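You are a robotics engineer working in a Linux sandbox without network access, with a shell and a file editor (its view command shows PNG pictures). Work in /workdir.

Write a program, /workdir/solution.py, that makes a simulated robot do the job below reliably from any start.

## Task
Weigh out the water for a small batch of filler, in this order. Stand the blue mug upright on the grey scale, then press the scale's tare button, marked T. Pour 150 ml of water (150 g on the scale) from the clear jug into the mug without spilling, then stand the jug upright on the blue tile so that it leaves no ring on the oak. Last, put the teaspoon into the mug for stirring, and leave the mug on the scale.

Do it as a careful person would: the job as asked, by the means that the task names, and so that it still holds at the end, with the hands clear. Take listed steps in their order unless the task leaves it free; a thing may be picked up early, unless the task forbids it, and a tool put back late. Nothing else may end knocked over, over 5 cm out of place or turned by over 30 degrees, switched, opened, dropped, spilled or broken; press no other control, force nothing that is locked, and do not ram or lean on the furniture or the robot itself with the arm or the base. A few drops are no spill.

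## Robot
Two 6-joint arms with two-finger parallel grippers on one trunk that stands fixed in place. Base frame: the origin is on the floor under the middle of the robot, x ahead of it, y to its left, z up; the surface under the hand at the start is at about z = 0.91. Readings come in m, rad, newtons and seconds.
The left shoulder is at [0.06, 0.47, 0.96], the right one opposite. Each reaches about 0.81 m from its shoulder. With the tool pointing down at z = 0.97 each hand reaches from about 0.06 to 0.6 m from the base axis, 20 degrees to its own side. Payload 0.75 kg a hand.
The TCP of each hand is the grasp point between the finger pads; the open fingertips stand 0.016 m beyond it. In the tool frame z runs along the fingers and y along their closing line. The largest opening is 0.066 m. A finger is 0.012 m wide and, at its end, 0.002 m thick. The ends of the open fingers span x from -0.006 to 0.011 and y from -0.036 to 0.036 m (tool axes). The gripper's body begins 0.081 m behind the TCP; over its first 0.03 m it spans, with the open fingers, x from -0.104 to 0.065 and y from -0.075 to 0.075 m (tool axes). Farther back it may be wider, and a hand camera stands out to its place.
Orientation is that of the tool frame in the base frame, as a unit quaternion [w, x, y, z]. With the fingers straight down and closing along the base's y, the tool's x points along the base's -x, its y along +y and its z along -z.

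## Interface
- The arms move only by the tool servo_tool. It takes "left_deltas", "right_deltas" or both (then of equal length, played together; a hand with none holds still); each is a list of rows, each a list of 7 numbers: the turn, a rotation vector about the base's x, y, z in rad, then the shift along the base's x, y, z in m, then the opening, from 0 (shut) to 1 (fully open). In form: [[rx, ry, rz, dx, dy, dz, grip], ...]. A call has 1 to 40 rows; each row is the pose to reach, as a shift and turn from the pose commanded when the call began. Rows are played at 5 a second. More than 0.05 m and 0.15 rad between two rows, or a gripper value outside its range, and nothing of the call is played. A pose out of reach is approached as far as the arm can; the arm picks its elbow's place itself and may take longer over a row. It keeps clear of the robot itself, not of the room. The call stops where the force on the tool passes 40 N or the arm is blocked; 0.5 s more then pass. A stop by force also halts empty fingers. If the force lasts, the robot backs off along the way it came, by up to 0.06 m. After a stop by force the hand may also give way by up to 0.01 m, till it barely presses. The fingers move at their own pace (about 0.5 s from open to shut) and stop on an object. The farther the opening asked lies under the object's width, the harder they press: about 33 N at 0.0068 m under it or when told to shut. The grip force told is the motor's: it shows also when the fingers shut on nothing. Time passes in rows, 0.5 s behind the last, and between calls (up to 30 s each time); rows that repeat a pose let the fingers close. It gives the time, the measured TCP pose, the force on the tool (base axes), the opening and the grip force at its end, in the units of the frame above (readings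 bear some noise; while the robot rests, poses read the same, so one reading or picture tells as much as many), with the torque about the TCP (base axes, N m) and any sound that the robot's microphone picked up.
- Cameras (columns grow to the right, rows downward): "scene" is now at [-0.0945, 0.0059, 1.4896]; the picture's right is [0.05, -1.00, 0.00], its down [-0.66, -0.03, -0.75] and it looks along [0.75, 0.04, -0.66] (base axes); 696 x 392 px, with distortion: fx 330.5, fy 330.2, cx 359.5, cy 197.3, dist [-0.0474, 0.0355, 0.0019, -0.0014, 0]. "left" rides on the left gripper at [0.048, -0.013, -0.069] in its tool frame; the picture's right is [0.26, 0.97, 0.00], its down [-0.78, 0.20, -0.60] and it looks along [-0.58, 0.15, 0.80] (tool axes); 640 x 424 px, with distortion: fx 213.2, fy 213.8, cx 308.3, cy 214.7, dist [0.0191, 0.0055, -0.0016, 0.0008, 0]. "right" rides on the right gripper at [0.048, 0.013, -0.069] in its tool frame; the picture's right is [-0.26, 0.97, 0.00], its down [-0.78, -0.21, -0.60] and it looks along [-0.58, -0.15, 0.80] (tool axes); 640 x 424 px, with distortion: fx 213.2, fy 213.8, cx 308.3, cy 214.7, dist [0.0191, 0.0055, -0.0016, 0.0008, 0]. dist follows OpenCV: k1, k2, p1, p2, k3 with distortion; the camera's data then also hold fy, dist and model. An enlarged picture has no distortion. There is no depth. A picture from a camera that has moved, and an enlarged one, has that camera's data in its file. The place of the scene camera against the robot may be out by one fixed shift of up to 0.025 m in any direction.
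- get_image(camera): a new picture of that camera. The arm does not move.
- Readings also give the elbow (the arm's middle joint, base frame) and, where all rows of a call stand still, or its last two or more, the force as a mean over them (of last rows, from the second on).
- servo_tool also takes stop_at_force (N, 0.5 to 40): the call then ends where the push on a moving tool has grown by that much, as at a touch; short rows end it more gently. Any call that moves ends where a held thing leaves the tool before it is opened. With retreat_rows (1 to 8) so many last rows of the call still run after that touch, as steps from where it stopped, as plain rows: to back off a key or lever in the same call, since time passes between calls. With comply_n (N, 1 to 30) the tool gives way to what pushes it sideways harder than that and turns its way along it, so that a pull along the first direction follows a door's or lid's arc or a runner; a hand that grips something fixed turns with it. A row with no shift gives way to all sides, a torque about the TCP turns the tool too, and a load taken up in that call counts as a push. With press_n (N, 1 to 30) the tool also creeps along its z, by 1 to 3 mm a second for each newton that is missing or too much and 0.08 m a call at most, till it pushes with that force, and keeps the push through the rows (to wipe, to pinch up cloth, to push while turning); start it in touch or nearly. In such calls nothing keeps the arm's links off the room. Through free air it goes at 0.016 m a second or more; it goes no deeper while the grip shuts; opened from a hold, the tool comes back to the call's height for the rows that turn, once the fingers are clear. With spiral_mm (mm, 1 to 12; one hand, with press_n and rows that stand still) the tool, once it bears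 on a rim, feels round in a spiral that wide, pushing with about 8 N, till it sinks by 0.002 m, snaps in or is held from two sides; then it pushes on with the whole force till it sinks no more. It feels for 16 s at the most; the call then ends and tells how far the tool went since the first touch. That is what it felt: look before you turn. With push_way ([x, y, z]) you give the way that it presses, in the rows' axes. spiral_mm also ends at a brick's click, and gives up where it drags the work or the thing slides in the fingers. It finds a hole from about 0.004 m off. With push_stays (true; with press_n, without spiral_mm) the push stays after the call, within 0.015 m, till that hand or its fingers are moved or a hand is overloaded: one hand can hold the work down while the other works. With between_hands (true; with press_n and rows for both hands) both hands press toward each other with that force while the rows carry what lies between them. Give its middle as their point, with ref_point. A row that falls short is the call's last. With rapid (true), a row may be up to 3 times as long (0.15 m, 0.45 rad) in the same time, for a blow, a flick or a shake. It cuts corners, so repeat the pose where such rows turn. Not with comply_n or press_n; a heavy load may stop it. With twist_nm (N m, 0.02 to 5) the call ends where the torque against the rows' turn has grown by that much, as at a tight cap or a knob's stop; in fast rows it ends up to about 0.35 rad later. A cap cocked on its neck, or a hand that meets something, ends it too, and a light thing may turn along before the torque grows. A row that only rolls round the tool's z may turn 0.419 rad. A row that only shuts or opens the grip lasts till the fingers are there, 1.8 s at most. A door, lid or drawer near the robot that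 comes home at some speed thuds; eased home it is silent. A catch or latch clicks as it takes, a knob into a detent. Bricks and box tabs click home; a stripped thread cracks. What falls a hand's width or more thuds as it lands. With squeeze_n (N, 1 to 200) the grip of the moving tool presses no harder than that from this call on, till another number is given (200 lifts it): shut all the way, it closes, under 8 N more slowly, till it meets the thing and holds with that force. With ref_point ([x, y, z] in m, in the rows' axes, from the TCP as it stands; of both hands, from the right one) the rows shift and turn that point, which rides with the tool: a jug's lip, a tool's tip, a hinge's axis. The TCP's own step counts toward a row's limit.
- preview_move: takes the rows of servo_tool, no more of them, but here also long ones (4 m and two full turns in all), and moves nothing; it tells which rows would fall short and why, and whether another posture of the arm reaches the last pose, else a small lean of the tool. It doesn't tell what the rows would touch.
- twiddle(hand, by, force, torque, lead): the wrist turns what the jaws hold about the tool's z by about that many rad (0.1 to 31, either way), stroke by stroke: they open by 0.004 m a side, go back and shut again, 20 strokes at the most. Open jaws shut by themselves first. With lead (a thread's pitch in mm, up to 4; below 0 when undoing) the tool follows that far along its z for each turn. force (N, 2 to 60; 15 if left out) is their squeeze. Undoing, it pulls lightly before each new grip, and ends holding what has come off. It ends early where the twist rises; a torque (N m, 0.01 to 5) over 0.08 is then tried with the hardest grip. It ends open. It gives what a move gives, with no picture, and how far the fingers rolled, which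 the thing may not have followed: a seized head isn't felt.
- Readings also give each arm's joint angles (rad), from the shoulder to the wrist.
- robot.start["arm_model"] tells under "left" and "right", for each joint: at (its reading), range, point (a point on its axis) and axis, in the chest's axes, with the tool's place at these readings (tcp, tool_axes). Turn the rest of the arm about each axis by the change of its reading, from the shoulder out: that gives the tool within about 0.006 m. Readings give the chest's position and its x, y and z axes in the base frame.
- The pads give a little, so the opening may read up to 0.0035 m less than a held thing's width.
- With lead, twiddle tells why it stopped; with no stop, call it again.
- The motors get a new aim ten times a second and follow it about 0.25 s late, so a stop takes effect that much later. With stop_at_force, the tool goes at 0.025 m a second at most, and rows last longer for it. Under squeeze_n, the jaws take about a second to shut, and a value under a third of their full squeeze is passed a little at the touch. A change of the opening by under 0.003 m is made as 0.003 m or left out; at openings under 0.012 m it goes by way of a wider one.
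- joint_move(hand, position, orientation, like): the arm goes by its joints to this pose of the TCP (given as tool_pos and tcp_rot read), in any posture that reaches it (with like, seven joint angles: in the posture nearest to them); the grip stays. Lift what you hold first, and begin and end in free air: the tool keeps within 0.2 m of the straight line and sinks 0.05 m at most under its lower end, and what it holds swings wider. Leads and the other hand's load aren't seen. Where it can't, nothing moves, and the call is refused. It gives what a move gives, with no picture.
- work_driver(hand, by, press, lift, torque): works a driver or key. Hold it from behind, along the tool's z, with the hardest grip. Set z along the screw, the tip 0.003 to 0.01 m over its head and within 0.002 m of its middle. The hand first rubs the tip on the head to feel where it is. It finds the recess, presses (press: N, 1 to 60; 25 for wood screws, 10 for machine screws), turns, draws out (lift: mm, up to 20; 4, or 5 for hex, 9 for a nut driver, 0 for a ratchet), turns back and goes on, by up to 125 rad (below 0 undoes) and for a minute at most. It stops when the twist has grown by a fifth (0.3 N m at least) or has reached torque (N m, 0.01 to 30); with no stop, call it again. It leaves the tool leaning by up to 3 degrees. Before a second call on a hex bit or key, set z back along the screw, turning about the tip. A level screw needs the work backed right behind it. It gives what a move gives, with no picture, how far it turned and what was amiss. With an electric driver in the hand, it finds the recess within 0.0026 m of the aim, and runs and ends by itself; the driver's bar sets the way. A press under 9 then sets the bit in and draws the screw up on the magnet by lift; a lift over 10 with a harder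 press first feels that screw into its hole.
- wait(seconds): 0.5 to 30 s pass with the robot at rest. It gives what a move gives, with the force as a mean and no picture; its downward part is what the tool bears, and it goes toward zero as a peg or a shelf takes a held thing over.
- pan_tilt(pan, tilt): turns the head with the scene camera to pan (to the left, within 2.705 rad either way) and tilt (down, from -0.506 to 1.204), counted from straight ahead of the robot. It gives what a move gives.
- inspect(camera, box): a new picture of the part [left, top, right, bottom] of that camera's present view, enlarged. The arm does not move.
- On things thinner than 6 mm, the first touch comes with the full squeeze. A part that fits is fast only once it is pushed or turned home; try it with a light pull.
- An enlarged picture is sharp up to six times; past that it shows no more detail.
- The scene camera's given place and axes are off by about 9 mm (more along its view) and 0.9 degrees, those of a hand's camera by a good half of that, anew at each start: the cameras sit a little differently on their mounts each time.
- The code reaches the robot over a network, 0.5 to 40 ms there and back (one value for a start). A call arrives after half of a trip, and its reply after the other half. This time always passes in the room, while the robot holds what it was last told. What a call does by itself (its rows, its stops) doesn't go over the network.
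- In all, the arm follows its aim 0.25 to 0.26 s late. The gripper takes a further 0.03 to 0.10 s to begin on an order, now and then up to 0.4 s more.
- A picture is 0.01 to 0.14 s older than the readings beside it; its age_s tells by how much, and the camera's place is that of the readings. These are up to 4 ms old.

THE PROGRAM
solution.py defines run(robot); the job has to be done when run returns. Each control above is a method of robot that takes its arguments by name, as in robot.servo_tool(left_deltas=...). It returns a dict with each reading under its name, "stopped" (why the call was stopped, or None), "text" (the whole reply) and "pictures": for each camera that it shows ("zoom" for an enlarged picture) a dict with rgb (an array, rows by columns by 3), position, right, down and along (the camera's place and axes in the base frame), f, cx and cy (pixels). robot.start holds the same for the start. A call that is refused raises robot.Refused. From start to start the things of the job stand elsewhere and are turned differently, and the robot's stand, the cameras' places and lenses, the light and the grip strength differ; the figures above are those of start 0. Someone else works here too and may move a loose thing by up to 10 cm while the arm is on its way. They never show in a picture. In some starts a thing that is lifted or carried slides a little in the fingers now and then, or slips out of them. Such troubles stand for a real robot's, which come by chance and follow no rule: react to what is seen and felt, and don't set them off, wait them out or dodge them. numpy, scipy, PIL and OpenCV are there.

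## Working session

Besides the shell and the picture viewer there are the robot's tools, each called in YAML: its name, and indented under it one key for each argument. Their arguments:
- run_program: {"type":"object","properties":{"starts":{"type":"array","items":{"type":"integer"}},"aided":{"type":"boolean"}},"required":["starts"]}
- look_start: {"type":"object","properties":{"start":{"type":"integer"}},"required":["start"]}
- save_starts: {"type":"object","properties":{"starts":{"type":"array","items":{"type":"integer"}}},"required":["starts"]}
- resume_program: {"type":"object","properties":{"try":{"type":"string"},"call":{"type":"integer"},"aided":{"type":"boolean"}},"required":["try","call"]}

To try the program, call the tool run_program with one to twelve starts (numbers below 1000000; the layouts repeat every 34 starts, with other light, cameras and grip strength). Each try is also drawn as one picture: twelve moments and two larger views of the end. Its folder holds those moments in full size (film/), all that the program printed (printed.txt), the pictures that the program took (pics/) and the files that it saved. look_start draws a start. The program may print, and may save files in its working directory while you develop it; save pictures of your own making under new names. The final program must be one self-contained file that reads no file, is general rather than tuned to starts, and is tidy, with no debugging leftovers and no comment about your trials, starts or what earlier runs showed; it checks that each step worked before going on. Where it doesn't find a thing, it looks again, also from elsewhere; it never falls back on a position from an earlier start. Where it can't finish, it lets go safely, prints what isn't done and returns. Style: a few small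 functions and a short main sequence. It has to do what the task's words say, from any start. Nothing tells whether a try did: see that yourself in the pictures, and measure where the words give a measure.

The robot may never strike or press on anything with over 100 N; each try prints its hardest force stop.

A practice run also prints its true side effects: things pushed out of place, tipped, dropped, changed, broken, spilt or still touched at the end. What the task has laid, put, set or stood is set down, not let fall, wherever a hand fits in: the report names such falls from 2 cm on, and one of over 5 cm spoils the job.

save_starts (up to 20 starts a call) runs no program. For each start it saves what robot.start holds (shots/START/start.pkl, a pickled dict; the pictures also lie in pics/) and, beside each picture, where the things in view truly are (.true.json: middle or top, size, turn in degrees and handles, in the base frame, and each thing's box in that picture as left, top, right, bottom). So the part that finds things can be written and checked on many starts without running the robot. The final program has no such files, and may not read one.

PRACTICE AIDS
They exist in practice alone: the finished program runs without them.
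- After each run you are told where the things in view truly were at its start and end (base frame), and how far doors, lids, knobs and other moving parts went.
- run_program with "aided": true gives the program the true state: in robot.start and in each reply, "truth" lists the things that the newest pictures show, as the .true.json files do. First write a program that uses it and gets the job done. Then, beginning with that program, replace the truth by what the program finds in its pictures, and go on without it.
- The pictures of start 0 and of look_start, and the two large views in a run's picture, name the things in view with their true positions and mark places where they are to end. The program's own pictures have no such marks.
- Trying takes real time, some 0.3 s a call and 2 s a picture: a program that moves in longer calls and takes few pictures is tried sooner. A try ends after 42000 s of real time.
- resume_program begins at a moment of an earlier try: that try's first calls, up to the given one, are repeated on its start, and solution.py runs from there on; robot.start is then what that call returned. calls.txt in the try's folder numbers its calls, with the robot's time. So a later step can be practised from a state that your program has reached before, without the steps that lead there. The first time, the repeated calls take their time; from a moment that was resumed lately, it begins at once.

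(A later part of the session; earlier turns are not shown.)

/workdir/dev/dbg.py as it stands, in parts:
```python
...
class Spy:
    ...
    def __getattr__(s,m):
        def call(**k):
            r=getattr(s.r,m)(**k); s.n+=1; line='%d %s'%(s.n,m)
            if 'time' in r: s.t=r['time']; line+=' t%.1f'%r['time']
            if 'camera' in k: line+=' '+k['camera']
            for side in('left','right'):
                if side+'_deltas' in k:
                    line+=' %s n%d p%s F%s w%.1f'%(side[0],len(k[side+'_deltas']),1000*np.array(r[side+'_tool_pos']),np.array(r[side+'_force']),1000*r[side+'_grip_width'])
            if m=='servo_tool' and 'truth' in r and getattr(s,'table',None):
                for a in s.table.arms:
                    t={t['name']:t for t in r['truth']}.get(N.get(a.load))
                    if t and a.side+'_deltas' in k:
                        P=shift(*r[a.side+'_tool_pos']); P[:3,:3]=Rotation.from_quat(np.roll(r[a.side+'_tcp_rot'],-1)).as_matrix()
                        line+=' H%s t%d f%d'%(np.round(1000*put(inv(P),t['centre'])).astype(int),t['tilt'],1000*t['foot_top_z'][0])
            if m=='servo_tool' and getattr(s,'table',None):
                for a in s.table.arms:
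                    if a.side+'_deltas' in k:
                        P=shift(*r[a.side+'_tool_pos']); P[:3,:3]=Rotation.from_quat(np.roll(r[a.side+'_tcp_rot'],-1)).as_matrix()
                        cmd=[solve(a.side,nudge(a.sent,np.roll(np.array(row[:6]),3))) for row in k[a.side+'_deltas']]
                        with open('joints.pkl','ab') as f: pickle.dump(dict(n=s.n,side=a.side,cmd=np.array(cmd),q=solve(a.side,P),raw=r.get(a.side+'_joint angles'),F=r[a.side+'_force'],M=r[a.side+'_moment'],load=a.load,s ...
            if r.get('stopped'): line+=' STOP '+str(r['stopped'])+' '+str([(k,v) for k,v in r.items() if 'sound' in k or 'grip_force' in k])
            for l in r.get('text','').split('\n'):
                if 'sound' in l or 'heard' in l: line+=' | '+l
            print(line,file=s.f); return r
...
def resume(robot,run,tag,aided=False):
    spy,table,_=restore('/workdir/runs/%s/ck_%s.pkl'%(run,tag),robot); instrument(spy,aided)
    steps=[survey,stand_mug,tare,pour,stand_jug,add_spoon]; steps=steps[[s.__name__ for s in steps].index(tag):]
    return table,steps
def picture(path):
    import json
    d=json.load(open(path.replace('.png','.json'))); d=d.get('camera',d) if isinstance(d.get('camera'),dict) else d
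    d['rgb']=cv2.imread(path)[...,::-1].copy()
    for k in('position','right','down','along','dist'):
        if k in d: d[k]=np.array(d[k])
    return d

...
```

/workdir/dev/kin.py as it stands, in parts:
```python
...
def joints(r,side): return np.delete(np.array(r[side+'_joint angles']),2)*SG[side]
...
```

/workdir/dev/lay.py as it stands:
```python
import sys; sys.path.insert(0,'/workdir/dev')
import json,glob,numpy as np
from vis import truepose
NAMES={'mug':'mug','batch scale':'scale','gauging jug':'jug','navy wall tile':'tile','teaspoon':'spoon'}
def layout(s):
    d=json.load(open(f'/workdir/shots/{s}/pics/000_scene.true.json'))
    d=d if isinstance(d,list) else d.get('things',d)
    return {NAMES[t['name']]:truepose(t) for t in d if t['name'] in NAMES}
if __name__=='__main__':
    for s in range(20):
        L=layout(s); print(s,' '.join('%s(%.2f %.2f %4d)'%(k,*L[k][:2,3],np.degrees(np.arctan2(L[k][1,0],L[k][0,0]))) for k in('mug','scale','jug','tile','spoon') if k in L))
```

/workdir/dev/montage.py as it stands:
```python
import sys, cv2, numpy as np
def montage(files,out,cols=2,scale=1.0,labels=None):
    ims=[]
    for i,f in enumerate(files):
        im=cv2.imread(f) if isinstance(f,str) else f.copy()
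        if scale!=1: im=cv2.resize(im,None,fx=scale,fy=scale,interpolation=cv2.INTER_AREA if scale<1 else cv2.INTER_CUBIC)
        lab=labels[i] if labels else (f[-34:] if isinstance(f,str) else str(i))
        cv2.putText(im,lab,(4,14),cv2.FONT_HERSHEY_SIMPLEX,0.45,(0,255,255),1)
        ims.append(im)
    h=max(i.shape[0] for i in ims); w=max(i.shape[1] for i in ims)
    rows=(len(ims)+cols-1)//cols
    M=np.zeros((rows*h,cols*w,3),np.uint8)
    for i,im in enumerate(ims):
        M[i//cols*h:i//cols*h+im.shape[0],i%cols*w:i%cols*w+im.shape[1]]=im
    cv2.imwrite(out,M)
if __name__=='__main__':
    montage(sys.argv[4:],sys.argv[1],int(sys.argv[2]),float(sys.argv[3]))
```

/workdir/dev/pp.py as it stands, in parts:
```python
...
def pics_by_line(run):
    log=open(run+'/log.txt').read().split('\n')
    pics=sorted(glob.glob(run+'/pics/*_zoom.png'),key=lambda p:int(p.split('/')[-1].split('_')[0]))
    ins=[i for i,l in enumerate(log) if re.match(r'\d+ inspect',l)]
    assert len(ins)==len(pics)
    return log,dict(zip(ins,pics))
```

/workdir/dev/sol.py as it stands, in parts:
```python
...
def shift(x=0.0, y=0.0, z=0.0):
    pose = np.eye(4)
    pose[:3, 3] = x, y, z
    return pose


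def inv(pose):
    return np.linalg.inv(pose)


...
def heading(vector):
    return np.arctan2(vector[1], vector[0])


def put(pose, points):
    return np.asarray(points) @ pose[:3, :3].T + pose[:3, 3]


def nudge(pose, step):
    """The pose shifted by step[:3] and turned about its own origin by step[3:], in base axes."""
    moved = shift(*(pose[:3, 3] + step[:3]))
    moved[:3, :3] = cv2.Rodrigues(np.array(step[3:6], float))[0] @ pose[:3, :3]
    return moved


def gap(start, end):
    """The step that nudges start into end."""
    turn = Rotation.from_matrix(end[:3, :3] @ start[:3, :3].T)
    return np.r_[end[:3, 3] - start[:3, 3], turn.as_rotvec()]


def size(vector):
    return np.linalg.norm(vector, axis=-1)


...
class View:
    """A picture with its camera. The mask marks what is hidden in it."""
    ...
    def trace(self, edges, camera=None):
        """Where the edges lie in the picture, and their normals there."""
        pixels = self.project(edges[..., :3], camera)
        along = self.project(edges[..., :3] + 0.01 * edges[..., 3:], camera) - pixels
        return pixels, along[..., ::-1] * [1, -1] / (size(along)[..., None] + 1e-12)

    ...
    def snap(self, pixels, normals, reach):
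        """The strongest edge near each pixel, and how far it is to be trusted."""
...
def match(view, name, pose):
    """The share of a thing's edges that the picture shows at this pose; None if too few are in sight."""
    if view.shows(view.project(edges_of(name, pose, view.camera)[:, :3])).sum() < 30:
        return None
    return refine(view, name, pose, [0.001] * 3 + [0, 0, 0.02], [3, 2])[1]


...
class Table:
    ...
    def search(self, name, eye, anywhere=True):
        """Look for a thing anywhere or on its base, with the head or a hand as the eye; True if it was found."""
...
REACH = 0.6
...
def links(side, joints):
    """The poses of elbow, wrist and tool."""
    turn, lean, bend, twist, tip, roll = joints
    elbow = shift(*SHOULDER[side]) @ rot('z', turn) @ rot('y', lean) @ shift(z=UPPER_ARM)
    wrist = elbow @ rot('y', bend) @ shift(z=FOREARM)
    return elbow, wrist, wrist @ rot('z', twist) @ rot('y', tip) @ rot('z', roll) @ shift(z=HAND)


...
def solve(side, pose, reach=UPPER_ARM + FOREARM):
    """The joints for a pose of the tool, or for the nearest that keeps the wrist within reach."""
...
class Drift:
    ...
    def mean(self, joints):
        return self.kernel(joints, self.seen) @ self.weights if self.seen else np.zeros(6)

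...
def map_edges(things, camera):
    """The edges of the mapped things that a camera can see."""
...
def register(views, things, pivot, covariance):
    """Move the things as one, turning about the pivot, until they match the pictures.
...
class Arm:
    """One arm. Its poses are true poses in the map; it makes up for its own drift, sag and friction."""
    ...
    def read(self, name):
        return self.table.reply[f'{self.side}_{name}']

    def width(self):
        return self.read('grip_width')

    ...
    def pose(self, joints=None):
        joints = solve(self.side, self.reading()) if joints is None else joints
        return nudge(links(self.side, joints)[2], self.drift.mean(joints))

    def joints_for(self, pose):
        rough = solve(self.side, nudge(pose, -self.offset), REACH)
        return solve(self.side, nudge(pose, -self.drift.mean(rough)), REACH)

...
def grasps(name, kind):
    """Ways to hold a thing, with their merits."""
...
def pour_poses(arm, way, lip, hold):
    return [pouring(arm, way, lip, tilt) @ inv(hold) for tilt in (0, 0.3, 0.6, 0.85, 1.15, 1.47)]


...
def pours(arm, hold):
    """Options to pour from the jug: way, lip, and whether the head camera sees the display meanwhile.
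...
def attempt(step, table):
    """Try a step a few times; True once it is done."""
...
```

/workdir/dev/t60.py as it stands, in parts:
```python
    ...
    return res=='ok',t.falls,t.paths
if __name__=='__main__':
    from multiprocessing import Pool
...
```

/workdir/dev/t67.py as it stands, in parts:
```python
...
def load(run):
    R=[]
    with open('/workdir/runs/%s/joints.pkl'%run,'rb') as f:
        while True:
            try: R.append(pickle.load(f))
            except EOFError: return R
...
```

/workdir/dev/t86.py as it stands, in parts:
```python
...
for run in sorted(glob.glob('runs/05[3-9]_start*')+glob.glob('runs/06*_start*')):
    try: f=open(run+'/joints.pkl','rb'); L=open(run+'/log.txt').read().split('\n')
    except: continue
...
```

```bash
cd /workdir && cat > dev/t87.py <<'EOF'
import sys,pickle; sys.path.insert(0,'/workdir/dev')
import sol, dbg; from sol import *
np.set_printoptions(precision=2)
table,_,n=pickle.load(open('runs/056_start170/ck_pour.pkl','rb'))
arm=table.arms[0]
g=[g for g,m in grasps('jug','loop') if abs(heading(g.pose[:,2])-1.72)<.02 and abs(np.arcsin(-g.pose[2,2])-.5)<.02][0]
h=inv(g.pose)
for m,w,(way,lip,seen) in pours(arm,h):
    if m>0.002:
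        print('margin %.0f way %.0f lip %.0f'%(1e3*m,np.degrees(way)%360,np.degrees(lip)))
        for P in pour_poses(arm,way,lip,h): print('   ',solve('left',nudge(P,-arm.offset),REACH),arm.joints_for(P))
print('drift',arm.drift.mean(arm.joints_for(P)))
EOF
python dev/t87.py
```

```text
margin 26 way 39 lip 220
    [-0.97  0.74  0.98 -0.82  0.56  0.97] [-0.97  0.71  1.02 -0.8   0.53  0.93]
    [-0.89  0.73  0.99 -1.22  0.65  1.11] [-0.89  0.71  1.03 -1.21  0.62  1.08]
    [-0.82  0.74  0.99 -1.53  0.77  1.14] [-0.81  0.72  1.03 -1.52  0.75  1.11]
    [-0.77  0.76  1.01 -1.77  0.86  1.15] [-0.76  0.74  1.04 -1.76  0.84  1.12]
    [-0.74  0.79  1.06 -2.06  0.96  1.16] [-0.74  0.78  1.08 -2.05  0.95  1.13]
    [-0.73  0.83  1.09 -2.33  1.07  1.11] [-0.72  0.82  1.12 -2.31  1.05  1.07]
margin 3 way 51 lip 220
    [-1.04  0.83  0.82 -0.38  0.46  0.44] [-1.05  0.81  0.85 -0.32  0.43  0.35]
    [-0.97  0.78  0.91 -1.    0.42  0.81] [-0.97  0.76  0.95 -0.97  0.39  0.77]
    [-0.9   0.74  0.98 -1.56  0.49  1.12] [-0.89  0.73  1.02 -1.56  0.47  1.1 ]
    [-0.85  0.74  1.04 -1.93  0.6   1.28] [-0.84  0.72  1.07 -1.92  0.59  1.26]
    [-0.82  0.76  1.11 -2.29  0.76  1.38] [-0.82  0.75  1.14 -2.28  0.74  1.35]
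    [-0.81  0.79  1.16 -2.57  0.92  1.37] [-0.8   0.78  1.18 -2.56  0.91  1.33]
drift [ 0.01 -0.    0.   -0.02 -0.04  0.01]
```

```bash
cd /workdir && cat > dev/t88.py <<'EOF'
import numpy as np,glob,sys,re
for run in sorted(glob.glob('runs/05[3-9]_start*')+glob.glob('runs/06*_start*')):
    try: L=open(run+'/log.txt').read().split('\n')
    except: continue
    idx=[i for i,l in enumerate(L) if '>> stream' in l]
    if not idx: continue
    i=idx[0]; j=max(k for k in range(i) if '>> take jug' in L[k])
    Hs=lambda a,b:[(np.array(m.group(1).split(),int),int(m.group(2))) for l in L[a:b] for m in [re.search(r'H\[(.*)\] t(\d+)',l)] if m]
    e=next(k for k in range(i,len(L)) if ' wait ' in L[k] or '>> recover' in L[k])
    pre,dur=Hs(j,i),Hs(i,e)
    mug=[re.search(r'\((\S+) (\S+)',l).groups() for l in L[:i] if 'update mug' in l][-1]
    tr=[(re.search(r'track (\d+) \((\S+) (\S+) \S+ y(\S+)',l).groups()) for l in L[j:i] if '-- track' in l]
    t=tr[-2]; way=np.degrees(np.arctan2(float(mug[1])-float(t[2]),float(mug[0])-float(t[1])))
    if pre and dur: print('%-13s lip %3.0f'%(run[5:],(way-float(t[3]))%360),'H0',pre[0][0],'H.6',pre[-1][0],'Hend',dur[-2][0],'tilt',pre[-1][1],dur[-2][1],'tracks',[x[0] for x in tr[-2:]])
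EOF
python dev/t88.py
```

```text
053_start10   lip 144 H0 [ 18 -46  16] H.6 [ 25 -43  15] Hend [ 29 -51  15] tilt 34 74 tracks ['9', '9']
053_start103  lip 140 H0 [ 15 -49  25] H.6 [ 20 -47  24] Hend [ 22 -48  21] tilt 34 74 tracks ['4', '6']
053_start106  lip 159 H0 [ 30 -33  29] H.6 [ 42 -30  22] Hend [ 61 -48  17] tilt 33 74 tracks ['12', '10']
053_start13   lip 156 H0 [ 18 -52  12] H.6 [ 22 -49  13] Hend [ 24 -50  12] tilt 35 74 tracks ['8', '10']
053_start17   lip 219 H0 [25 39 23] H.6 [26 42 20] Hend [41 50 17] tilt 31 74 tracks ['3', '12']
053_start19   lip 157 H0 [ 24 -52  30] H.6 [ 11 -59  21] Hend [  3 -57  18] tilt 36 74 tracks ['6', '2']
053_start34   lip 219 H0 [13 56 16] H.6 [14 56 14] Hend [ 9 53 13] tilt 34 74 tracks ['2', '9']
053_start37   lip 150 H0 [ 19 -41  27] H.6 [ 28 -39  21] Hend [ 36 -47  20] tilt 35 74 tracks ['15', '7']
053_start43   lip 180 H0 [ 16 -46  25] H.6 [ 13 -49  25] Hend [ 11 -48  23] tilt 34 74 tracks ['4', '4']
053_start52   lip 169 H0 [ 19 -39  21] H.6 [ 17 -44  20] Hend [ 19 -53  18] tilt 35 74 tracks ['5', '5']
053_start69   lip 137 H0 [ 15 -47  25] H.6 [ 23 -49  11] Hend [ 26 -50   7] tilt 35 74 tracks ['14', '17']
053_start71   lip 148 H0 [ 21 -41  24] H.6 [ 32 -41  21] Hend [ 38 -50  21] tilt 34 74 tracks ['12', '10']
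054_start108  lip 182 H0 [16 52 32] H.6 [16 52 32] Hend [12 47 28] tilt 31 75 tracks ['7', '4']
054_start109  lip 209 H0 [20 54 14] H.6 [19 55 13] Hend [17 54 13] tilt 35 74 tracks ['8', '8']
054_start110  lip 149 H0 [ 19 -61   8] H.6 [ 16 -59   8] Hend [ 12 -53   3] tilt 36 74 tracks ['11', '7']
054_start111  lip 188 H0 [ 16 -45  28] H.6 [ 20 -47  28] Hend [ 18 -47  26] tilt 35 73 tracks ['19', '5']
054_start112  lip 168 H0 [ 20 -45  21] H.6 [ 31 -44  10] Hend [ 36 -50   8] tilt 35 74 tracks ['15', '5']
054_start113  lip 182 H0 [ 19 -46  25] H.6 [ 13 -46  24] Hend [ 11 -50  23] tilt 36 74 tracks ['13', '2']
054_start114  lip 139 H0 [ 20 -45  30] H.6 [ 22 -43  29] Hend [ 29 -49  26] tilt 35 73 tracks ['3', '6']
054_start115  lip 152 H0 [ 19 -51  15] H.6 [ 24 -49  12] Hend [ 25 -50  12] tilt 35 74 tracks ['11', '10']
054_start116  lip 152 H0 [ 26 -58  11] H.6 [ 20 -56  10] Hend [ 17 -52  11] tilt 35 74 tracks ['6', '3']
054_start117  lip 174 H0 [15 43  5] H.6 [30 29 19] Hend [34 54 26] tilt 34 75 tracks ['20', '9']
054_start17   lip 139 H0 [ 19 -70   3] H.6 [  1 -63   3] Hend [ -5 -47   4] tilt 34 75 tracks ['4', '8']
054_start19   lip 140 H0 [ 21 -64   7] H.6 [ 12 -61   6] Hend [  4 -53   5] tilt 33 74 tracks ['11', '12']
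055_start118  lip 221 H0 [28 62 -4] H.6 [13 56 -3] Hend [11 49 -7] tilt 34 73 tracks ['5', '7']
055_start119  lip 142 H0 [ 20 -70   6] H.6 [  6 -65  -1] Hend [ -3 -52  -1] tilt 33 73 tracks ['13', '9']
055_start120  lip 165 H0 [ 22 -41  16] H.6 [ 18 -43  17] Hend [ 19 -54  16] tilt 36 74 tracks ['6', '7']
055_start121  lip 165 H0 [ 20 -65   7] H.6 [ 17 -65   0] Hend [  9 -57   1] tilt 32 74 tracks ['19', '9']
055_start136  lip 217 H0 [15 55 15] H.6 [14 56 16] Hend [ 8 53 15] tilt 34 74 tracks ['2', '9']
055_start138  lip 188 H0 [ 18 -46  26] H.6 [ 25 -46  26] Hend [ 25 -49  25] tilt 35 74 tracks ['10', '5']
055_start139  lip 153 H0 [ 19 -42  18] H.6 [ 30 -42  16] Hend [ 36 -51  15] tilt 35 74 tracks ['10', '7']
055_start140  lip 130 H0 [ 29 -26  39] H.6 [ 39 -26  27] Hend [ 54 -50  27] tilt 33 74 tracks ['14', '12']
055_start141  lip 157 H0 [ 17 -62   8] H.6 [ 10 -58   7] Hend [  7 -48   5] tilt 35 74 tracks ['4', '3']
055_start142  lip 168 H0 [15 52 32] H.6 [14 49 29] Hend [13 46 27] tilt 30 74 tracks ['5', '5']
055_start143  lip 208 H0 [18 55 11] H.6 [19 56 10] Hend [17 55 11] tilt 35 74 tracks ['15', '10']
055_start144  lip 153 H0 [ 19 -60   7] H.6 [ 15 -59   8] Hend [ 11 -53   8] tilt 34 74 tracks ['4', '12']
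056_start145  lip 180 H0 [ 16 -45  27] H.6 [ 16 -48  27] Hend [ 16 -47  27] tilt 33 74 tracks ['5', '6']
056_start146  lip 153 H0 [ 18 -46  19] H.6 [ 28 -45  22] Hend [ 31 -51  21] tilt 34 73 tracks ['8', '3']
056_start147  lip 178 H0 [ 17 -47  15] H.6 [ 11 -50  13] Hend [ 12 -52  13] tilt 36 74 tracks ['7', '3']
056_start148  lip 155 H0 [ 24 -47  15] H.6 [ 22 -47  12] Hend [ 28 -51  12] tilt 34 73 tracks ['5', '6']
056_start149  lip 147 H0 [ 16 -50  17] H.6 [ 20 -49  17] Hend [ 21 -51  16] tilt 34 74 tracks ['10', '2']
056_start151  lip 161 H0 [ 15 -71  12] H.6 [  4 -66   9] Hend [ -9 -51   3] tilt 33 74 tracks ['12', '20']
056_start152  lip 221 H0 [22 60 -2] H.6 [ 6 52  0] Hend [ 3 45  0] tilt 36 74 tracks ['5', '12']
056_start153  lip 138 H0 [ 25 -75  -3] H.6 [  7 -69  -6] Hend [ -3 -57  -5] tilt 36 74 tracks ['7', '9']
056_start154  lip 175 H0 [ 23 -40  18] H.6 [ 16 -45  19] Hend [ 17 -50  20] tilt 34 63 tracks ['6', '5']
056_start155  lip 144 H0 [ 21 -64   2] H.6 [ 12 -62   2] Hend [  5 -55   2] tilt 36 74 tracks ['14', '17']
056_start170  lip 220 H0 [15 55 17] H.6 [20 58 -4] Hend [25 57 -8] tilt 30 3 tracks ['11', '25']
```

```bash
cd /workdir && (OMP_NUM_THREADS=1 timeout 570 python dev/t60.py "range(1,6)" mix | cut -c1-220)
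```

```text
 4/1 sc(0.66 -0.00 45) mu(0.71 -0.23 149) ju(0.51 0.17 24) ti(0.72 0.28 79) sp(0.41 0.08 96) FAIL tare: there is no way to press the tare button  ['prbu:-1000'] 2s
 1/2 sc(0.68 -0.12 -147) mu(0.73 -0.38 -165) ju(0.63 0.17 -178) ti(0.74 0.16 -78) sp(0.46 -0.14 76) FAIL pour: there is no way to take the jug  ['taju:-1000'] 5s
 1/3 sc(0.66 -0.13 -26) mu(0.69 -0.38 15) ju(0.49 0.05 107) ti(0.69 0.24 -87) sp(0.41 -0.05 156) FAIL pour: there is no way to take the jug  ['taju:-1000'] 5s
18/3 sc(0.64 0.04 169) mu(0.61 -0.18 -154) ju(0.50 0.23 -72) ti(0.77 0.30 -157) sp(0.43 0.09 -51) FAIL tare: there is no way to press the tare button  ['prbu:-1000'] 1s
12/5 sc(0.59 -0.04 84) mu(0.42 -0.24 177) ju(0.44 0.16 -97) ti(0.72 0.23 -40) sp(0.37 -0.09 96) FAIL tare: there is no way to press the tare button  ['prbu:-1000'] 2s
95 of 100 falls mean 30 >50: 0.03 >70: 0.01 n 79
```

```bash
cd /workdir && L=runs/056_start149/log.txt; awk '/STEP stand the mug/{f=1} /STEP tare/{f=0} f' $L | grep -v "inspect\|get_image\|register \[\|-- match\|-- locate" | cut -c1-170 | head -80
```

```text
   == STEP stand the mug on the scale wall 137 cpu 6
   CHECKPOINT stand_mug 31
   -- update scale True (567 -107 910 y5 t0)
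   -- update mug True (623 -362 910 y26 t0)
   -- update mug True (623 -362 910 y26 t0)
   >> take mug
35 servo_tool t58.0 r n27 p[ 593.3 -413.5 1094.4] F[-22.5   0.2 -11.8] w30.0
36 servo_tool t58.7 r n1 p[ 594.1 -411.1 1086.3] F[27.3 -2.3  9.5] w30.0
37 servo_tool t59.4 r n1 p[ 593.1 -408.7 1091.6] F[ 0.  -1.7 -8. ] w30.0
   -- register  n149 [-7.3  1.8 -6.3 -8.2  1.3 -2.1]
   -- spin mug (623 -362 910 y26 t0) (623 -362 910 y26 t0)
40 servo_tool t62.4 r n8 p[ 617.9 -381.1 1027.7] F[ 4.3 -1.   7.7] w30.0
41 servo_tool t63.1 r n1 p[ 618.8 -381.3 1026.2] F[-21.2  -1.9  -6.9] w30.0
42 servo_tool t63.8 r n1 p[ 621.3 -381.9 1028.9] F[-13.4   0.5  -2.9] w30.0
43 servo_tool t64.5 r n1 p[ 621.6 -381.3 1029. ] F[24.3  2.1  6.5] w30.0
44 servo_tool t65.2 r n1 p[ 620.5 -383.9 1025.4] F[27.6  1.2  5.5] w30.0
45 servo_tool t65.9 r n1 p[ 619.7 -384.3 1028.2] F[25.4  0.8  4.6] w30.0
   -- register  n76 [ -0.6   0.2   0.9  -1.3  -1.4 -13.3]
48 servo_tool t68.0 r n4 p[ 625.  -378.7  997.7] F[ 5.2 -1.3  6.1] w30.0
49 servo_tool t68.7 r n1 p[ 627.1 -375.9  994.8] F[-24.1  -1.9  -6.7] w30.0
50 servo_tool t69.4 r n1 p[ 627.2 -376.2  995.1] F[12.   0.3 -3.6] w30.0
   -- register  n42 [-0.8 -0.   1.3  0.2  9.8 -6.4]
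53 servo_tool t71.0 r n1 p[ 626.4 -376.7  995.6] F[ 5.3  0.2 -0.4] w5.0
54 servo_tool t72.1 r n3 p[ 627.2 -376.8 1016. ] F[ -2.6  -0.5 -13.3] w4.6 H[ 3 31 40] t4 f930
   -- register  n0 [0. 0. 0. 0. 0. 0.]
   -- track 8 (624 -357 934 y22 t3) ERR [-0.4 -1.   0.4] yaw 22 tilt 4
   >> set_down scale
58 servo_tool t75.4 r n3 p[ 612.8 -336.1 1014.2] F[29.8  3.5  2.5] w4.6 H[ 3 31 41] t3 f928
59 servo_tool t76.6 r n3 p[ 597.2 -294.7 1033.2] F[11.2  2.  -5.2] w4.6 H[ 3 31 41] t3 f947
60 servo_tool t77.8 r n3 p[ 585.4 -251.2 1039.1] F[ -4.4  -2.6 -12. ] w4.6 H[ 3 31 40] t3 f952
61 servo_tool t78.9 r n3 p[ 570.  -209.6 1040.9] F[-21.9 -12.4 -12.4] w4.6 H[ 3 31 41] t2 f953
62 servo_tool t80.0 r n3 p[ 556.  -167.6 1042. ] F[-20.4 -15.  -12. ] w4.6 H[ 4 32 41] t2 f954
63 servo_tool t81.1 r n3 p[ 539.6 -124.5 1040.1] F[-21.2 -18.7 -13.8] w4.6 H[ 3 31 42] t2 f953
64 servo_tool t82.1 r n2 p[ 530.6  -97.2 1037.8] F[-21.5 -21.3 -12.7] w4.6 H[ 4 31 42] t1 f950
65 servo_tool t82.8 r n1 p[ 530.9  -98.4 1035.8] F[-25.3 -21.6 -14.8] w4.6 H[ 3 32 42] t1 f947
66 servo_tool t83.5 r n1 p[ 532.6 -100.5 1034.7] F[-24.3 -23.  -15.9] w4.6 H[ 3 31 41] t1 f946
   -- register  n84 [-2.8 -1.7  1.4  3.1  2.  10.6]
   -- register  n83 [-0.6 -0.8  0.3  4.9 -0.7  3.9]
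   -- track 42 (573 -73 940 y-3 t28) ERR [ 2.7  2.  -4. ] yaw -7 tilt 1
72 servo_tool t87.0 r n3 p[ 512.6  -90.8 1039.7] F[-8.1 -8.4 -3.4] w4.6 H[ 3 32 42] t10 f942
73 servo_tool t88.1 r n3 p[ 503.3 -115.  1029.1] F[-1.2  0.1 -1.1] w4.6 H[ 3 32 41] t19 f924
74 servo_tool t89.2 r n3 p[ 496.5 -141.6 1014.9] F[-26.3 -18.4 -12. ] w4.6 H[ 1 32 41] t29 f904
75 servo_tool t89.9 r n1 p[ 497.1 -141.2 1014.7] F[-24.7 -19.1  -8.5] w4.6 H[ 1 32 41] t29 f904
76 servo_tool t90.7 r n1 p[ 497.7 -139.6 1014.8] F[ 7.7  2.1 13.2] w4.6 H[ 2 32 41] t29 f905
77 servo_tool t91.4 r n1 p[ 496.7 -139.2 1015.1] F[27.6 16.6 16. ] w4.6 H[ 1 32 41] t29 f905
78 servo_tool t92.5 r n3 p[ 496.4 -139.3 1015. ] F[24.9 13.2 21.1] w4.5 H[ 1 32 41] t29 f905
79 servo_tool t93.8 r n3 p[ 496.5 -139.1 1015. ] F[-19.  -17.6   0.6] w4.5 H[ 1 31 41] t29 f905
80 servo_tool t94.9 r n3 p[ 496.7 -139.  1014.9] F[19.5  9.  27.5] w4.5 H[ 2 31 41] t29 f905
81 servo_tool t95.8 r n2 p[ 496.5 -139.  1014.9] F[20.   8.9 28.5] w4.5 H[ 2 32 41] t29 f905
   >> recover
82 servo_tool t96.9 l n3 p[ 278.2  519.9 1193.6] F[ 0.5  0.4 -1.9] w66.0
   >> put_back
   -- register  n22 [-1.1 -0.9  0.6 24.6 -8.3 -8.8]
   -- track 18 (509 -112 923 y-3 t8) ERR [ 8.4  1.1 -3.6] yaw -14 tilt 29
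86 servo_tool t99.7 r n3 p[ 488.3 -139.  1016.4] F[ 8.   4.9 -6.4] w4.5 H[ 1 32 41] t30 f905
87 servo_tool t100.4 r n1 p[ 487.8 -143.8 1033.6] F[28.5 21.7  8.4] w4.5 H[ 2 32 41] t29 f923
   -- register  n24 [-0.1  0.9  0.2 -2.4  1.7 -2.7]
   -- track 13 (502 -120 931 y-7 t10) ERR [  8.   -1.5 -13.7] yaw -14 tilt 29
91 servo_tool t103.2 r n3 p[ 482.8 -148.1 1048.5] F[22.1 15.9  3.4] w4.5 H[ 1 31 41] t28 f938
   -- register  n31 [ -3.6   2.1  -1.4  -6.1 -28.8 -15.4]
   -- track 6 (500 -123 947 y-6 t13) ERR [  9.   -0.5 -13.2] yaw -14 tilt 28
   >> set_down
95 servo_tool t106.8 r n3 p[ 486.2 -190.9 1058.3] F[-27.7 -16.7 -18.6] w4.5 H[ 2 31 41] t31 f947 STOP stopped in row 3 (right hand): the force on the tool passed its limi
96 servo_tool t107.9 r n3 p[ 493.4 -213.7 1062.6] F[33.2 18.2 10.9] w4.5 H[ 1 31 41] t31 f951
97 servo_tool t108.7 r n3 p[ 492.  -217.4 1064.3] F[-27.9 -16.  -19.2] w4.5 H[ 2 32 40] t31 f952 STOP stopped in row 2 (right hand): the force on the tool passed its limi
98 servo_tool t110.2 r n3 p[ 494.7 -229.  1059. ] F[-2.8 -3.2 -2. ] w4.5 H[ 2 32 40] t32 f947 STOP stopped in row 3 (right hand): the force on the tool passed its limit a
99 servo_tool t111.3 r n3 p[ 494.6 -243.7 1061.5] F[33.  15.6 12.2] w4.5 H[ 1 32 41] t33 f949
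100 servo_tool t112.4 r n3 p[ 502.4 -287.7 1056.3] F[31.9 12.2  8.7] w4.5 H[ 1 32 40] t34 f944
101 servo_tool t113.5 r n3 p[ 528.7 -312.9 1043.9] F[-32.  -10.2 -16.4] w4.5 H[ 2 32 40] t36 f931
102 servo_tool t114.7 r n3 p[ 547.7 -335.9 1029.7] F[-5.  -1.  -3.6] w4.5 H[ 2 31 40] t38 f918
103 servo_tool t115.8 r n3 p[ 555.4 -359.  1015.5] F[-18.7  -3.1  -8.5] w4.5 H[ 1 31 40] t39 f903
104 servo_tool t116.9 r n3 p[ 562.  -380.6  998.1] F[-16.5  -2.8  -5.4] w4.5 H[ 1 31 40] t41 f887
105 servo_tool t117.7 r n1 p[ 559.2 -383.7  990.4] F[38.   7.1  5.8] w4.5 H[ 1 31 40] t41 f879
   -- register  n0 [ 12.4  -1.3   0.4   6.6 -27.5   9.6]
   -- track 16 (529 -381 900 y18 t8) ERR [  0.7  -0.8 -10. ] yaw 16 tilt 41
109 servo_tool t121.3 r n3 p[ 558.3 -381.7  991.5] F[-20.4  -4.1 -10.1] w4.5 H[ 2 31 40] t41 f881
110 servo_tool t122.4 r n3 p[ 570.5 -376.3  991.6] F[-29.8  -6.5  -3.7] w4.5 H[ 1 32 40] t37 f881
111 servo_tool t123.1 r n1 p[ 575.1 -375.1  990.1] F[ 6.  -0.5 14.6] w5.3 H[ 3 33 38] t39 f881
112 servo_tool t123.8 r n1 p[ 581.4 -373.6  992.9] F[32.2  5.9  7.9] w5.0 H[ 3 32 38] t36 f882
113 servo_tool t125.0 r n1 p[ 579.5 -373.8  994.7] F[9.2 1.9 2.4] w4.6 H[ 2 32 40] t34 f882 STOP stopped in row 1 (right hand): the force on the tool passed its limit at 
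```

```bash
cd /workdir && L=runs/056_start149/log.txt; grep -n "" $L | awk -F: '$0~/66 servo_tool/{f=1} f&&n++<22' | cut -c1-150; ls runs/056_start149/pics | sed -n 40,60p; python - <<'EOF'
import sys,glob,re
run='/workdir/runs/056_start149'
log=open(run+'/log.txt').read().split('\n')
print([l for l in log if re.match(r'(6[6-9]|7[01]) ',l)])
EOF
```

```text
117:66 servo_tool t83.5 r n1 p[ 532.6 -100.5 1034.7] F[-24.3 -23.  -15.9] w4.6 H[ 3 31 41] t1 f946
118:67 inspect scene
119:68 get_image right
120:   -- register  n84 [-2.8 -1.7  1.4  3.1  2.  10.6]
121:   -- match scale 0.6
122:69 get_image right
123:   -- register  n83 [-0.6 -0.8  0.3  4.9 -0.7  3.9]
124:70 inspect scene
125:   -- register ['mug'] n44 [ 0.3 -1.9  1.1 16.  -7.9  3.2]
126:   -- register ['mug'] n43 [  0.9  -2.    0.5 -44.8 238.6 -14.5]
127:   -- register ['mug'] n44 [   0.8   -2.     0.6 -104.3  480.7  -19.8]
128:   -- register ['mug'] n72 [  -9.2   -0.2  -10.3 -211.   272.4   -0.8]
129:71 get_image scene
130:   -- track 42 (573 -73 940 y-3 t28) ERR [ 2.7  2.  -4. ] yaw -7 tilt 1
131:72 servo_tool t87.0 r n3 p[ 512.6  -90.8 1039.7] F[-8.1 -8.4 -3.4] w4.6 H[ 3 32 42] t10 f942
132:73 servo_tool t88.1 r n3 p[ 503.3 -115.  1029.1] F[-1.2  0.1 -1.1] w4.6 H[ 3 32 41] t19 f924
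133:74 servo_tool t89.2 r n3 p[ 496.5 -141.6 1014.9] F[-26.3 -18.4 -12. ] w4.6 H[ 1 32 41] t29 f904
134:75 servo_tool t89.9 r n1 p[ 497.1 -141.2 1014.7] F[-24.7 -19.1  -8.5] w4.6 H[ 1 32 41] t29 f904
135:76 servo_tool t90.7 r n1 p[ 497.7 -139.6 1014.8] F[ 7.7  2.1 13.2] w4.6 H[ 2 32 41] t29 f905
136:77 servo_tool t91.4 r n1 p[ 496.7 -139.2 1015.1] F[27.6 16.6 16. ] w4.6 H[ 1 32 41] t29 f905
137:78 servo_tool t92.5 r n3 p[ 496.4 -139.3 1015. ] F[24.9 13.2 21.1] w4.5 H[ 1 32 41] t29 f905
138:79 servo_tool t93.8 r n3 p[ 496.5 -139.1 1015. ] F[-19.  -17.6   0.6] w4.5 H[ 1 31 41] t29 f905
021_zoom.png
024_left.json
024_left.png
026_left.json
026_left.png
031_right.json
031_right.png
033_right.json
033_right.png
036_scene.json
036_scene.png
037_zoom.json
037_zoom.png
038_zoom.json
038_zoom.png
039_zoom.json
039_zoom.png
044_zoom.json
044_zoom.png
045_right.json
045_right.png
['66 servo_tool t83.5 r n1 p[ 532.6 -100.5 1034.7] F[-24.3 -23.  -15.9] w4.6 H[ 3 31 41] t1 f946', '67 inspect scene', '68 get_image right', '69 get_image right', '70 inspect scene', '71 get_image scene']
```

```bash
cd /workdir && ls dev/*.py | xargs grep -l vessel_hold; python - <<'EOF'
import sys,pickle,glob; sys.path.insert(0,'dev')
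import sol,dbg; from sol import *; from pp import *
run='runs/056_start149'; log,P=pics_by_line(run)
i=[k for k,l in enumerate(log) if l.startswith('70 inspect')][0]
print(P[i]); n=int(P[i].split('/')[-1].split('_')[0])
own=sorted([p for p in glob.glob(run+'/pics/*_right.png') if int(p.split('/')[-1].split('_')[0])<n])[-1]; print(own)
table,_,n=pickle.load(open(run+'/ck_stand_mug.pkl','rb'))
v=View(dbg.picture(P[i]),950); v.camera=table.correction@v.camera
cv2.imwrite('/tmp/a.png',cv2.resize(v.rgb[...,::-1],(848,478)))
cv2.imwrite('/tmp/b.png',cv2.imread(own))
EOF
python dev/montage.py /tmp/m.png 2 1 /tmp/a.png /tmp/b.png
```

```text
dev/sol.py
dev/sol_v037.py
runs/056_start149/pics/079_zoom.png
runs/056_start149/pics/078_right.png
```

View /tmp/m.png

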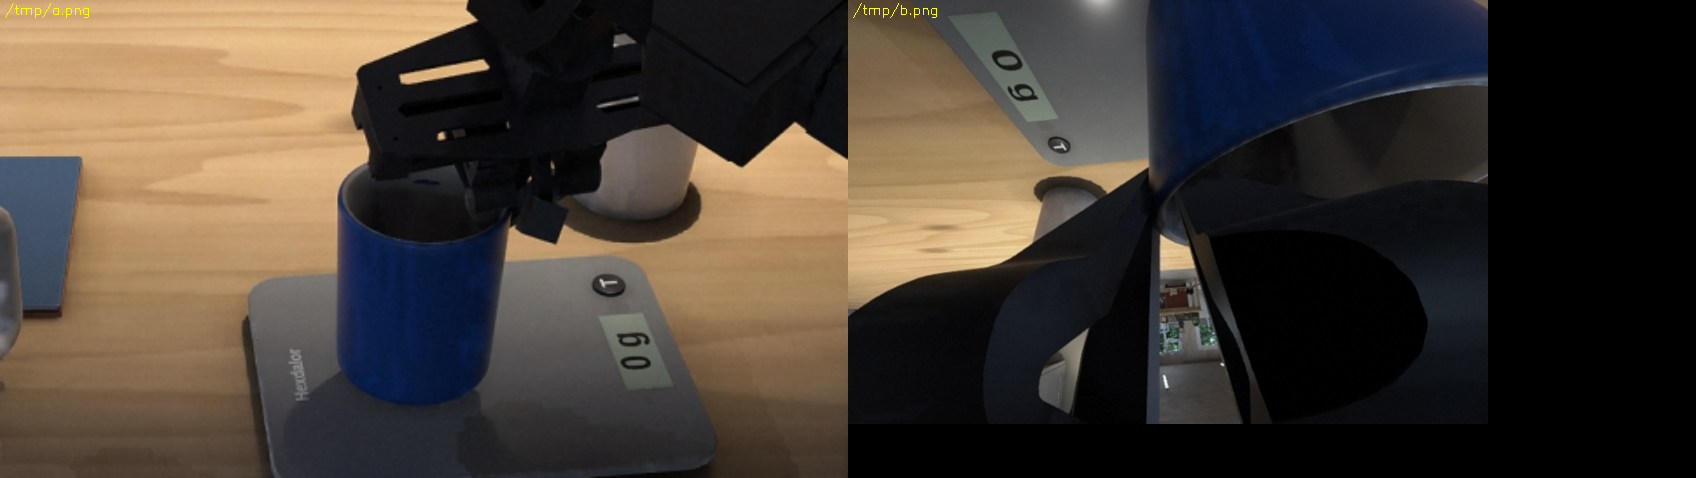

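```bash
cd /workdir && mkdir -p dev/old12 && cat dev/parts_ctx12/p*.py > dev/old12/sol.py && cat > dev/replay.py <<'EOF'
"""replay logged steps offline and save the tracking cases: replay.py SOLDIR RUNGLOB"""
import sys,glob,re,pickle,os,json
sys.path[:0]=[sys.argv[1],'/workdir/dev']
import sol; from sol import *
import importlib; dbg=importlib.import_module('dbg')
class Diverged(BaseException): pass
class Fake:
    def __init__(s,run):
        s.log=open(run+'/log.txt').read().split('\n'); s.calls=[]
        pics={c:sorted(glob.glob(run+'/pics/*_%s.png'%c),key=lambda p:int(p.split('/')[-1].split('_')[0])) for c in('left','right','zoom')}
        J={}; f=open(run+'/joints.pkl','rb')
        while True:
            try: d=pickle.load(f); J[d['n']]=d
            except EOFError: break
        for c in('left','right'):
            n=sum(bool(re.match(r'\d+ get_image.* '+c,l)) for l in s.log); pics[c]=pics[c][len(pics[c])-n:]
        for i,l in enumerate(s.log):
            m=re.match(r'(\d+) (\w+)',l)
            if not m: continue
            n,k=int(m.group(1)),m.group(2); c=l.split()[-1]
            if k=='inspect': s.calls.append((n,k,c,pics['zoom'].pop(0),i))
            elif k=='get_image' and c!='scene': s.calls.append((n,k,c,pics[c].pop(0),i))
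            elif k=='servo_tool' and n in J: s.calls.append((n,k,J[n]['side'],(J[n],l),i))
    def seek(s,n,reply): s.q=[c for c in s.calls if c[0]>n]; s.reply=dict(reply)
    def next(s,k,c):
        if not s.q or s.q[0][1:3]!=(k,c): raise Diverged((k,c,s.q[:1] and s.q[0][:3]))
        s.last=s.q.pop(0); return s.last[3]
    def inspect(s,camera,box): return dict(pictures=dict(zoom=dbg.picture(s.next('inspect',camera))))
    def get_image(s,camera): return dict(pictures={camera:dbg.picture(s.next('get_image',camera))})
    def wait(s,seconds): return s.reply
    def servo_tool(s,**k):
        side=list(k)[0].split('_')[0]; d,l=s.next('servo_tool',side); P=links(side,d['q'])[2]; r=s.reply=dict(s.reply)
        r[side+'_tool_pos']=P[:3,3]; r[side+'_tcp_rot']=np.roll(Rotation.from_matrix(P[:3,:3]).as_quat(),1); r[side+'_force']=d['F']
        r[side+'_grip_width']=float(re.search(r' w(\S+)',l).group(1))/1000; r['stopped']=d['stop']; r['text']=''; s.hline=l; return r
sol.time.sleep=lambda t:None
CASES=[]; S={}
_vh=Arm.vessel_hold; _reg=sol.register
def reg(views,things,pivot,cov):
    if len(views)==2 and 'first' not in S: S['first']=(views,things,pivot,cov)
    return _reg(views,things,pivot,cov)
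sol.register=reg
def vh(a):
    S.pop('first',None); h=_vh(a); f=a.robot
    line=next(l for l in f.log[f.last[4]:] if '-- track' in l)
    P=a.pose()@h; m=re.search(r'track \d+ \((\S+) (\S+) (\S+) y\S+ t(\d+)\) ERR \[(.*)\] yaw (\S+) tilt (\d+)',line)
    if m:
        views,things,pivot,cov=S['first']; name=a.load
        same=size(1000*P[:3,3]-np.array(m.groups()[:3],float))<3
        for v in views: v.colour=None
        CASES.append(dict(run=S['run'],n=f.last[0],name=name,views=views,guess=things[name],pose=a.pose(),side=a.side,width=a.width(),same=same,
             centre=put(P,dbg.MID[name])-np.array(m.group(5).split(),float)/1000,tilt=int(m.group(7)),logged=P,things=dict(a.table.things),oak=a.table.wide.oak))
    return h
Arm.vessel_hold=vh
def one(run):
    CASES.clear(); S['run']=run[5:]; f=Fake(run); out=[]
    for step in(stand_mug,pour,stand_jug):
        try: table,_,n=pickle.load(open(run+'/ck_%s.pkl'%step.__name__,'rb'))
        except FileNotFoundError: continue
        for o in [table]+table.arms: o.robot=f
        f.seek(n,table.reply)
        try:
            with open(os.devnull,'w') as null:
                so,sys.stdout=sys.stdout,null
                try: attempt(step,table)
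                finally: sys.stdout=so
        except Diverged as e: out.append('%s diverged %s'%(step.__name__,e))
    total=sum('-- track' in l and 'ERR' in l and not 'track 0 ' in l for l in f.log)
    print(run,len(CASES),'of',total,'same',sum(c['same'] for c in CASES),out,flush=True)
    pickle.dump([c for c in CASES if c['same']],open('/workdir/dev/cases/%s.pkl'%run[5:],'wb'))
if __name__=='__main__':
    from multiprocessing import Pool
    os.makedirs('/workdir/dev/cases',exist_ok=True)
    Pool(2).map(one,sorted(glob.glob('runs/'+sys.argv[2])),1)
EOF
OMP_NUM_THREADS=1 timeout 550 python dev/replay.py /workdir/dev/old12 "056_start14[89]"
```

```text
runs/056_start148 6 of 6 same 6 []
runs/056_start149 12 of 14 same 12 ["stand_mug diverged ('servo_tool', 'right', (133, 'inspect', 'scene'))"]
```

```bash
cd /workdir && (OMP_NUM_THREADS=1 python dev/replay.py /workdir/dev/old12 "05[3456]_start*" > /tmp/replay.txt 2>&1; tail -60 /tmp/replay.txt | cut -c1-200; du -sh dev/cases)
```

```text
Still running in the background as job /tmp/bash_jobs.1000/38e7be473e94 (pid 19226).
```

```bash
cd /workdir; cat /tmp/bash_jobs.1000/38e7be473e94/rc 2>/dev/null; cut -c1-200 /tmp/replay.txt | tail -60; du -sh dev/cases; ps aux | grep replay | head
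```

```text
0
runs/053_start103 4 of 8 same 4 ["pour diverged ('servo_tool', 'left', (150, 'inspect', 'scene'))", "stand_jug diverged ('servo_tool', 'left', (273, 'inspect', 'scene'))"]
runs/053_start10 5 of 8 same 5 ["stand_jug diverged ('servo_tool', 'left', (219, 'inspect', 'scene'))"]
runs/053_start106 4 of 10 same 4 ["stand_mug diverged ('servo_tool', 'right', (69, 'get_image', 'right'))", "pour diverged ('servo_tool', 'left', (174, 'inspect', 'scene'))", "stand_jug diverged ('ser
runs/053_start13 4 of 8 same 4 ["stand_mug diverged ('servo_tool', 'right', (38, 'inspect', 'scene'))", "pour diverged ('servo_tool', 'left', (187, 'inspect', 'scene'))"]
runs/053_start19 0 of 18 same 0 ["stand_mug diverged ('servo_tool', 'right', (33, 'inspect', 'scene'))", "pour diverged ('servo_tool', 'left', (99, 'inspect', 'scene'))", "stand_jug diverged ('servo_t
runs/053_start17 4 of 12 same 4 ["stand_mug diverged ('servo_tool', 'left', (113, 'servo_tool', 'right'))", "pour diverged ('servo_tool', 'left', (144, 'inspect', 'scene'))", "stand_jug diverged ('ser
runs/053_start34 5 of 6 same 5 ["stand_jug diverged ('servo_tool', 'left', (238, 'inspect', 'scene'))"]
runs/053_start37 6 of 12 same 6 ["stand_mug diverged ('servo_tool', 'right', (63, 'get_image', 'right'))", "pour diverged ('servo_tool', 'left', (232, 'inspect', 'scene'))", "stand_jug diverged ('serv
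runs/053_start52 2 of 6 same 2 ["stand_mug diverged ('servo_tool', 'right', (59, 'inspect', 'scene'))", "pour diverged ('servo_tool', 'left', (99, 'inspect', 'scene'))"]
runs/053_start43 9 of 13 same 9 ["stand_mug diverged ('servo_tool', 'left', (133, 'servo_tool', 'right'))", "pour diverged ('servo_tool', 'left', (281, 'inspect', 'scene'))", "stand_jug diverged ('ser
runs/053_start71 6 of 10 same 6 ["stand_mug diverged ('servo_tool', 'right', (76, 'inspect', 'scene'))", "stand_jug diverged ('servo_tool', 'left', (274, 'inspect', 'scene'))"]
runs/053_start69 16 of 16 same 16 ["stand_mug diverged ('servo_tool', 'right', (194, 'inspect', 'scene'))"]
runs/054_start108 8 of 13 same 8 ["stand_mug diverged ('servo_tool', 'right', (116, 'inspect', 'scene'))", "pour diverged ('servo_tool', 'left', (195, 'get_image', 'left'))"]
runs/054_start109 6 of 7 same 6 ["stand_mug diverged ('servo_tool', 'right', (53, 'inspect', 'scene'))"]
runs/054_start111 7 of 9 same 7 ["stand_mug diverged ('servo_tool', 'right', (88, 'inspect', 'scene'))"]
runs/054_start110 7 of 12 same 7 ["stand_mug diverged ('servo_tool', 'left', (58, 'inspect', 'scene'))", "pour diverged ('servo_tool', 'left', (217, 'servo_tool', 'right'))"]
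runs/054_start113 3 of 6 same 3 ["stand_mug diverged ('servo_tool', 'right', (58, 'inspect', 'scene'))", "pour diverged ('servo_tool', 'left', (141, 'inspect', 'scene'))", "stand_jug diverged ('servo_
runs/054_start112 5 of 6 same 5 ["stand_mug diverged ('servo_tool', 'right', (74, 'inspect', 'scene'))"]
runs/054_start114 3 of 13 same 3 ["stand_mug diverged ('servo_tool', 'right', (72, 'inspect', 'scene'))", "pour diverged ('servo_tool', 'left', (95, 'inspect', 'scene'))"]
runs/054_start115 6 of 8 same 6 ["stand_mug diverged ('servo_tool', 'right', (35, 'inspect', 'scene'))"]
runs/054_start116 9 of 9 same 9 ["stand_mug diverged ('servo_tool', 'right', (89, 'inspect', 'scene'))"]
runs/054_start117 7 of 10 same 7 ["stand_mug diverged ('servo_tool', 'right', (57, 'inspect', 'scene'))", "stand_jug diverged ('servo_tool', 'left', (291, 'inspect', 'scene'))"]
runs/054_start19 3 of 10 same 3 ["stand_mug diverged ('servo_tool', 'right', (33, 'inspect', 'scene'))", "pour diverged ('servo_tool', 'left', (110, 'inspect', 'scene'))"]
runs/054_start17 12 of 12 same 12 ["stand_mug diverged ('servo_tool', 'right', (139, 'inspect', 'scene'))"]
runs/055_start118 6 of 6 same 6 []
runs/055_start120 6 of 6 same 6 []
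runs/055_start119 12 of 12 same 12 []
runs/055_start121 8 of 8 same 8 ["stand_jug diverged ('servo_tool', 'left', (294, 'inspect', 'scene'))"]
runs/055_start136 6 of 6 same 6 ["pour diverged ('servo_tool', 'left', (182, 'inspect', 'right'))"]
runs/055_start138 9 of 9 same 9 []
runs/055_start139 8 of 8 same 8 []
runs/055_start140 10 of 15 same 10 ["stand_jug diverged ('servo_tool', 'left', (360, 'inspect', 'scene'))"]
runs/055_start141 8 of 8 same 8 []
runs/055_start143 6 of 6 same 6 []
runs/055_start142 9 of 9 same 9 []
runs/055_start144 11 of 11 same 11 []
runs/056_start145 13 of 13 same 13 []
runs/056_start146 6 of 8 same 6 ["stand_jug diverged ('inspect', 'scene', (250, 'servo_tool', 'left'))"]
runs/056_start147 6 of 6 same 6 []
runs/056_start148 6 of 6 same 6 []
runs/056_start149 12 of 14 same 12 ["stand_mug diverged ('servo_tool', 'right', (133, 'inspect', 'scene'))"]
runs/056_start150 29 of 32 same 29 ["pour diverged ('servo_tool', 'left', (424, 'get_image', 'left'))"]
runs/056_start151 12 of 14 same 12 ["stand_jug diverged ('inspect', 'scene', (386, 'servo_tool', 'left'))"]
runs/056_start152 6 of 6 same 6 []
runs/056_start154 6 of 6 same 6 ["pour diverged ('servo_tool', 'left', (197, 'inspect', 'right'))"]
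runs/056_start153 14 of 14 same 14 []
runs/056_start155 8 of 8 same 8 []
runs/056_start170 9 of 11 same 9 []
621M	dev/cases
agent    19401  0.0  0.0   4320  2608 ?        S    12:56   0:00 grep replay
```

```bash
cd /workdir && cat > dev/t89.py <<'EOF'
"""features of the tracking hypotheses"""
import sys,glob,pickle; sys.path.insert(0,'/workdir/dev')
import sol,dbg; from sol import *
def recolour(v):
    log = cv2.GaussianBlur(np.log(v.rgb.astype(np.float32) + 8), (0, 0), 0.8)
    v.colour = log @ np.float32([[0.33, -1.6, -1.2], [0.34, 0, 2.4], [0.33, 1.6, -1.2]])
def counts(v,name,P):
    e=map_edges({name:P},v.camera); px,nm=v.trace(e); found,trust=v.snap(px,nm,2)
    blur=v.focal[0]*0.0005/size(e[:,:3]-v.camera[:3,3]); miss=((px-found)*nm).sum(1)
    return int(((np.abs(miss)<np.hypot(.7,blur))&(trust>.5)).sum()),int((trust>0).sum())
def hyps(c):
    head,own=c['views']; pose,guess,name=c['pose'],c['guess'],c['name']; pivot=put(pose,[0,0,0.005])
    ray, hinge = (pivot - head.camera[:3, 3]) / size(pivot - head.camera[:3, 3]), pose[:3, 1]
    spread = block_diag(0.004 ** 2 * (np.eye(3) - 0.7 * np.outer(ray, ray)),0.045 ** 2 * (np.eye(3) + 4 * np.outer(hinge, hinge)))
    down = hinge * np.sign(np.cross(guess[:3, 3] - pivot, [0, 0, -1]) @ hinge); out=[]
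    for swing in (0, 0.25, 0.5, 0.8):
        swung = nudge(shift(*pivot), np.r_[0, 0, 0, swing * down]) @ shift(*-pivot) @ guess
        motion, _, matches = register([head, own], {name: swung}, pivot, spread); P=motion@swung
        step=gap(shift(*pivot),P@inv(guess)@shift(*pivot))
        out.append(dict(P=P,matches=matches,counts=[counts(v,name,P) for v in (head,own)],step=step,swing=step[3:]@down,spread=spread,down=down))
    return out
def one(f):
    R=[]
    for c in pickle.load(open(f,'rb')):
        for v in c['views']: recolour(v)
        H=hyps(c); R.append({**{k:v for k,v in c.items() if k!='views'},'H':H})
    return R
if __name__=='__main__':
    from multiprocessing import Pool
    R=sum(Pool(2).map(one,sorted(glob.glob('dev/cases/*.pkl')),1),[]); pickle.dump(R,open('/tmp/hyps.pkl','wb')); print(len(R))
EOF
time OMP_NUM_THREADS=1 timeout 570 python dev/t89.py
```

```text
367
real	4m24.481s
user	7m48.000s
sys	0m40.571s
```

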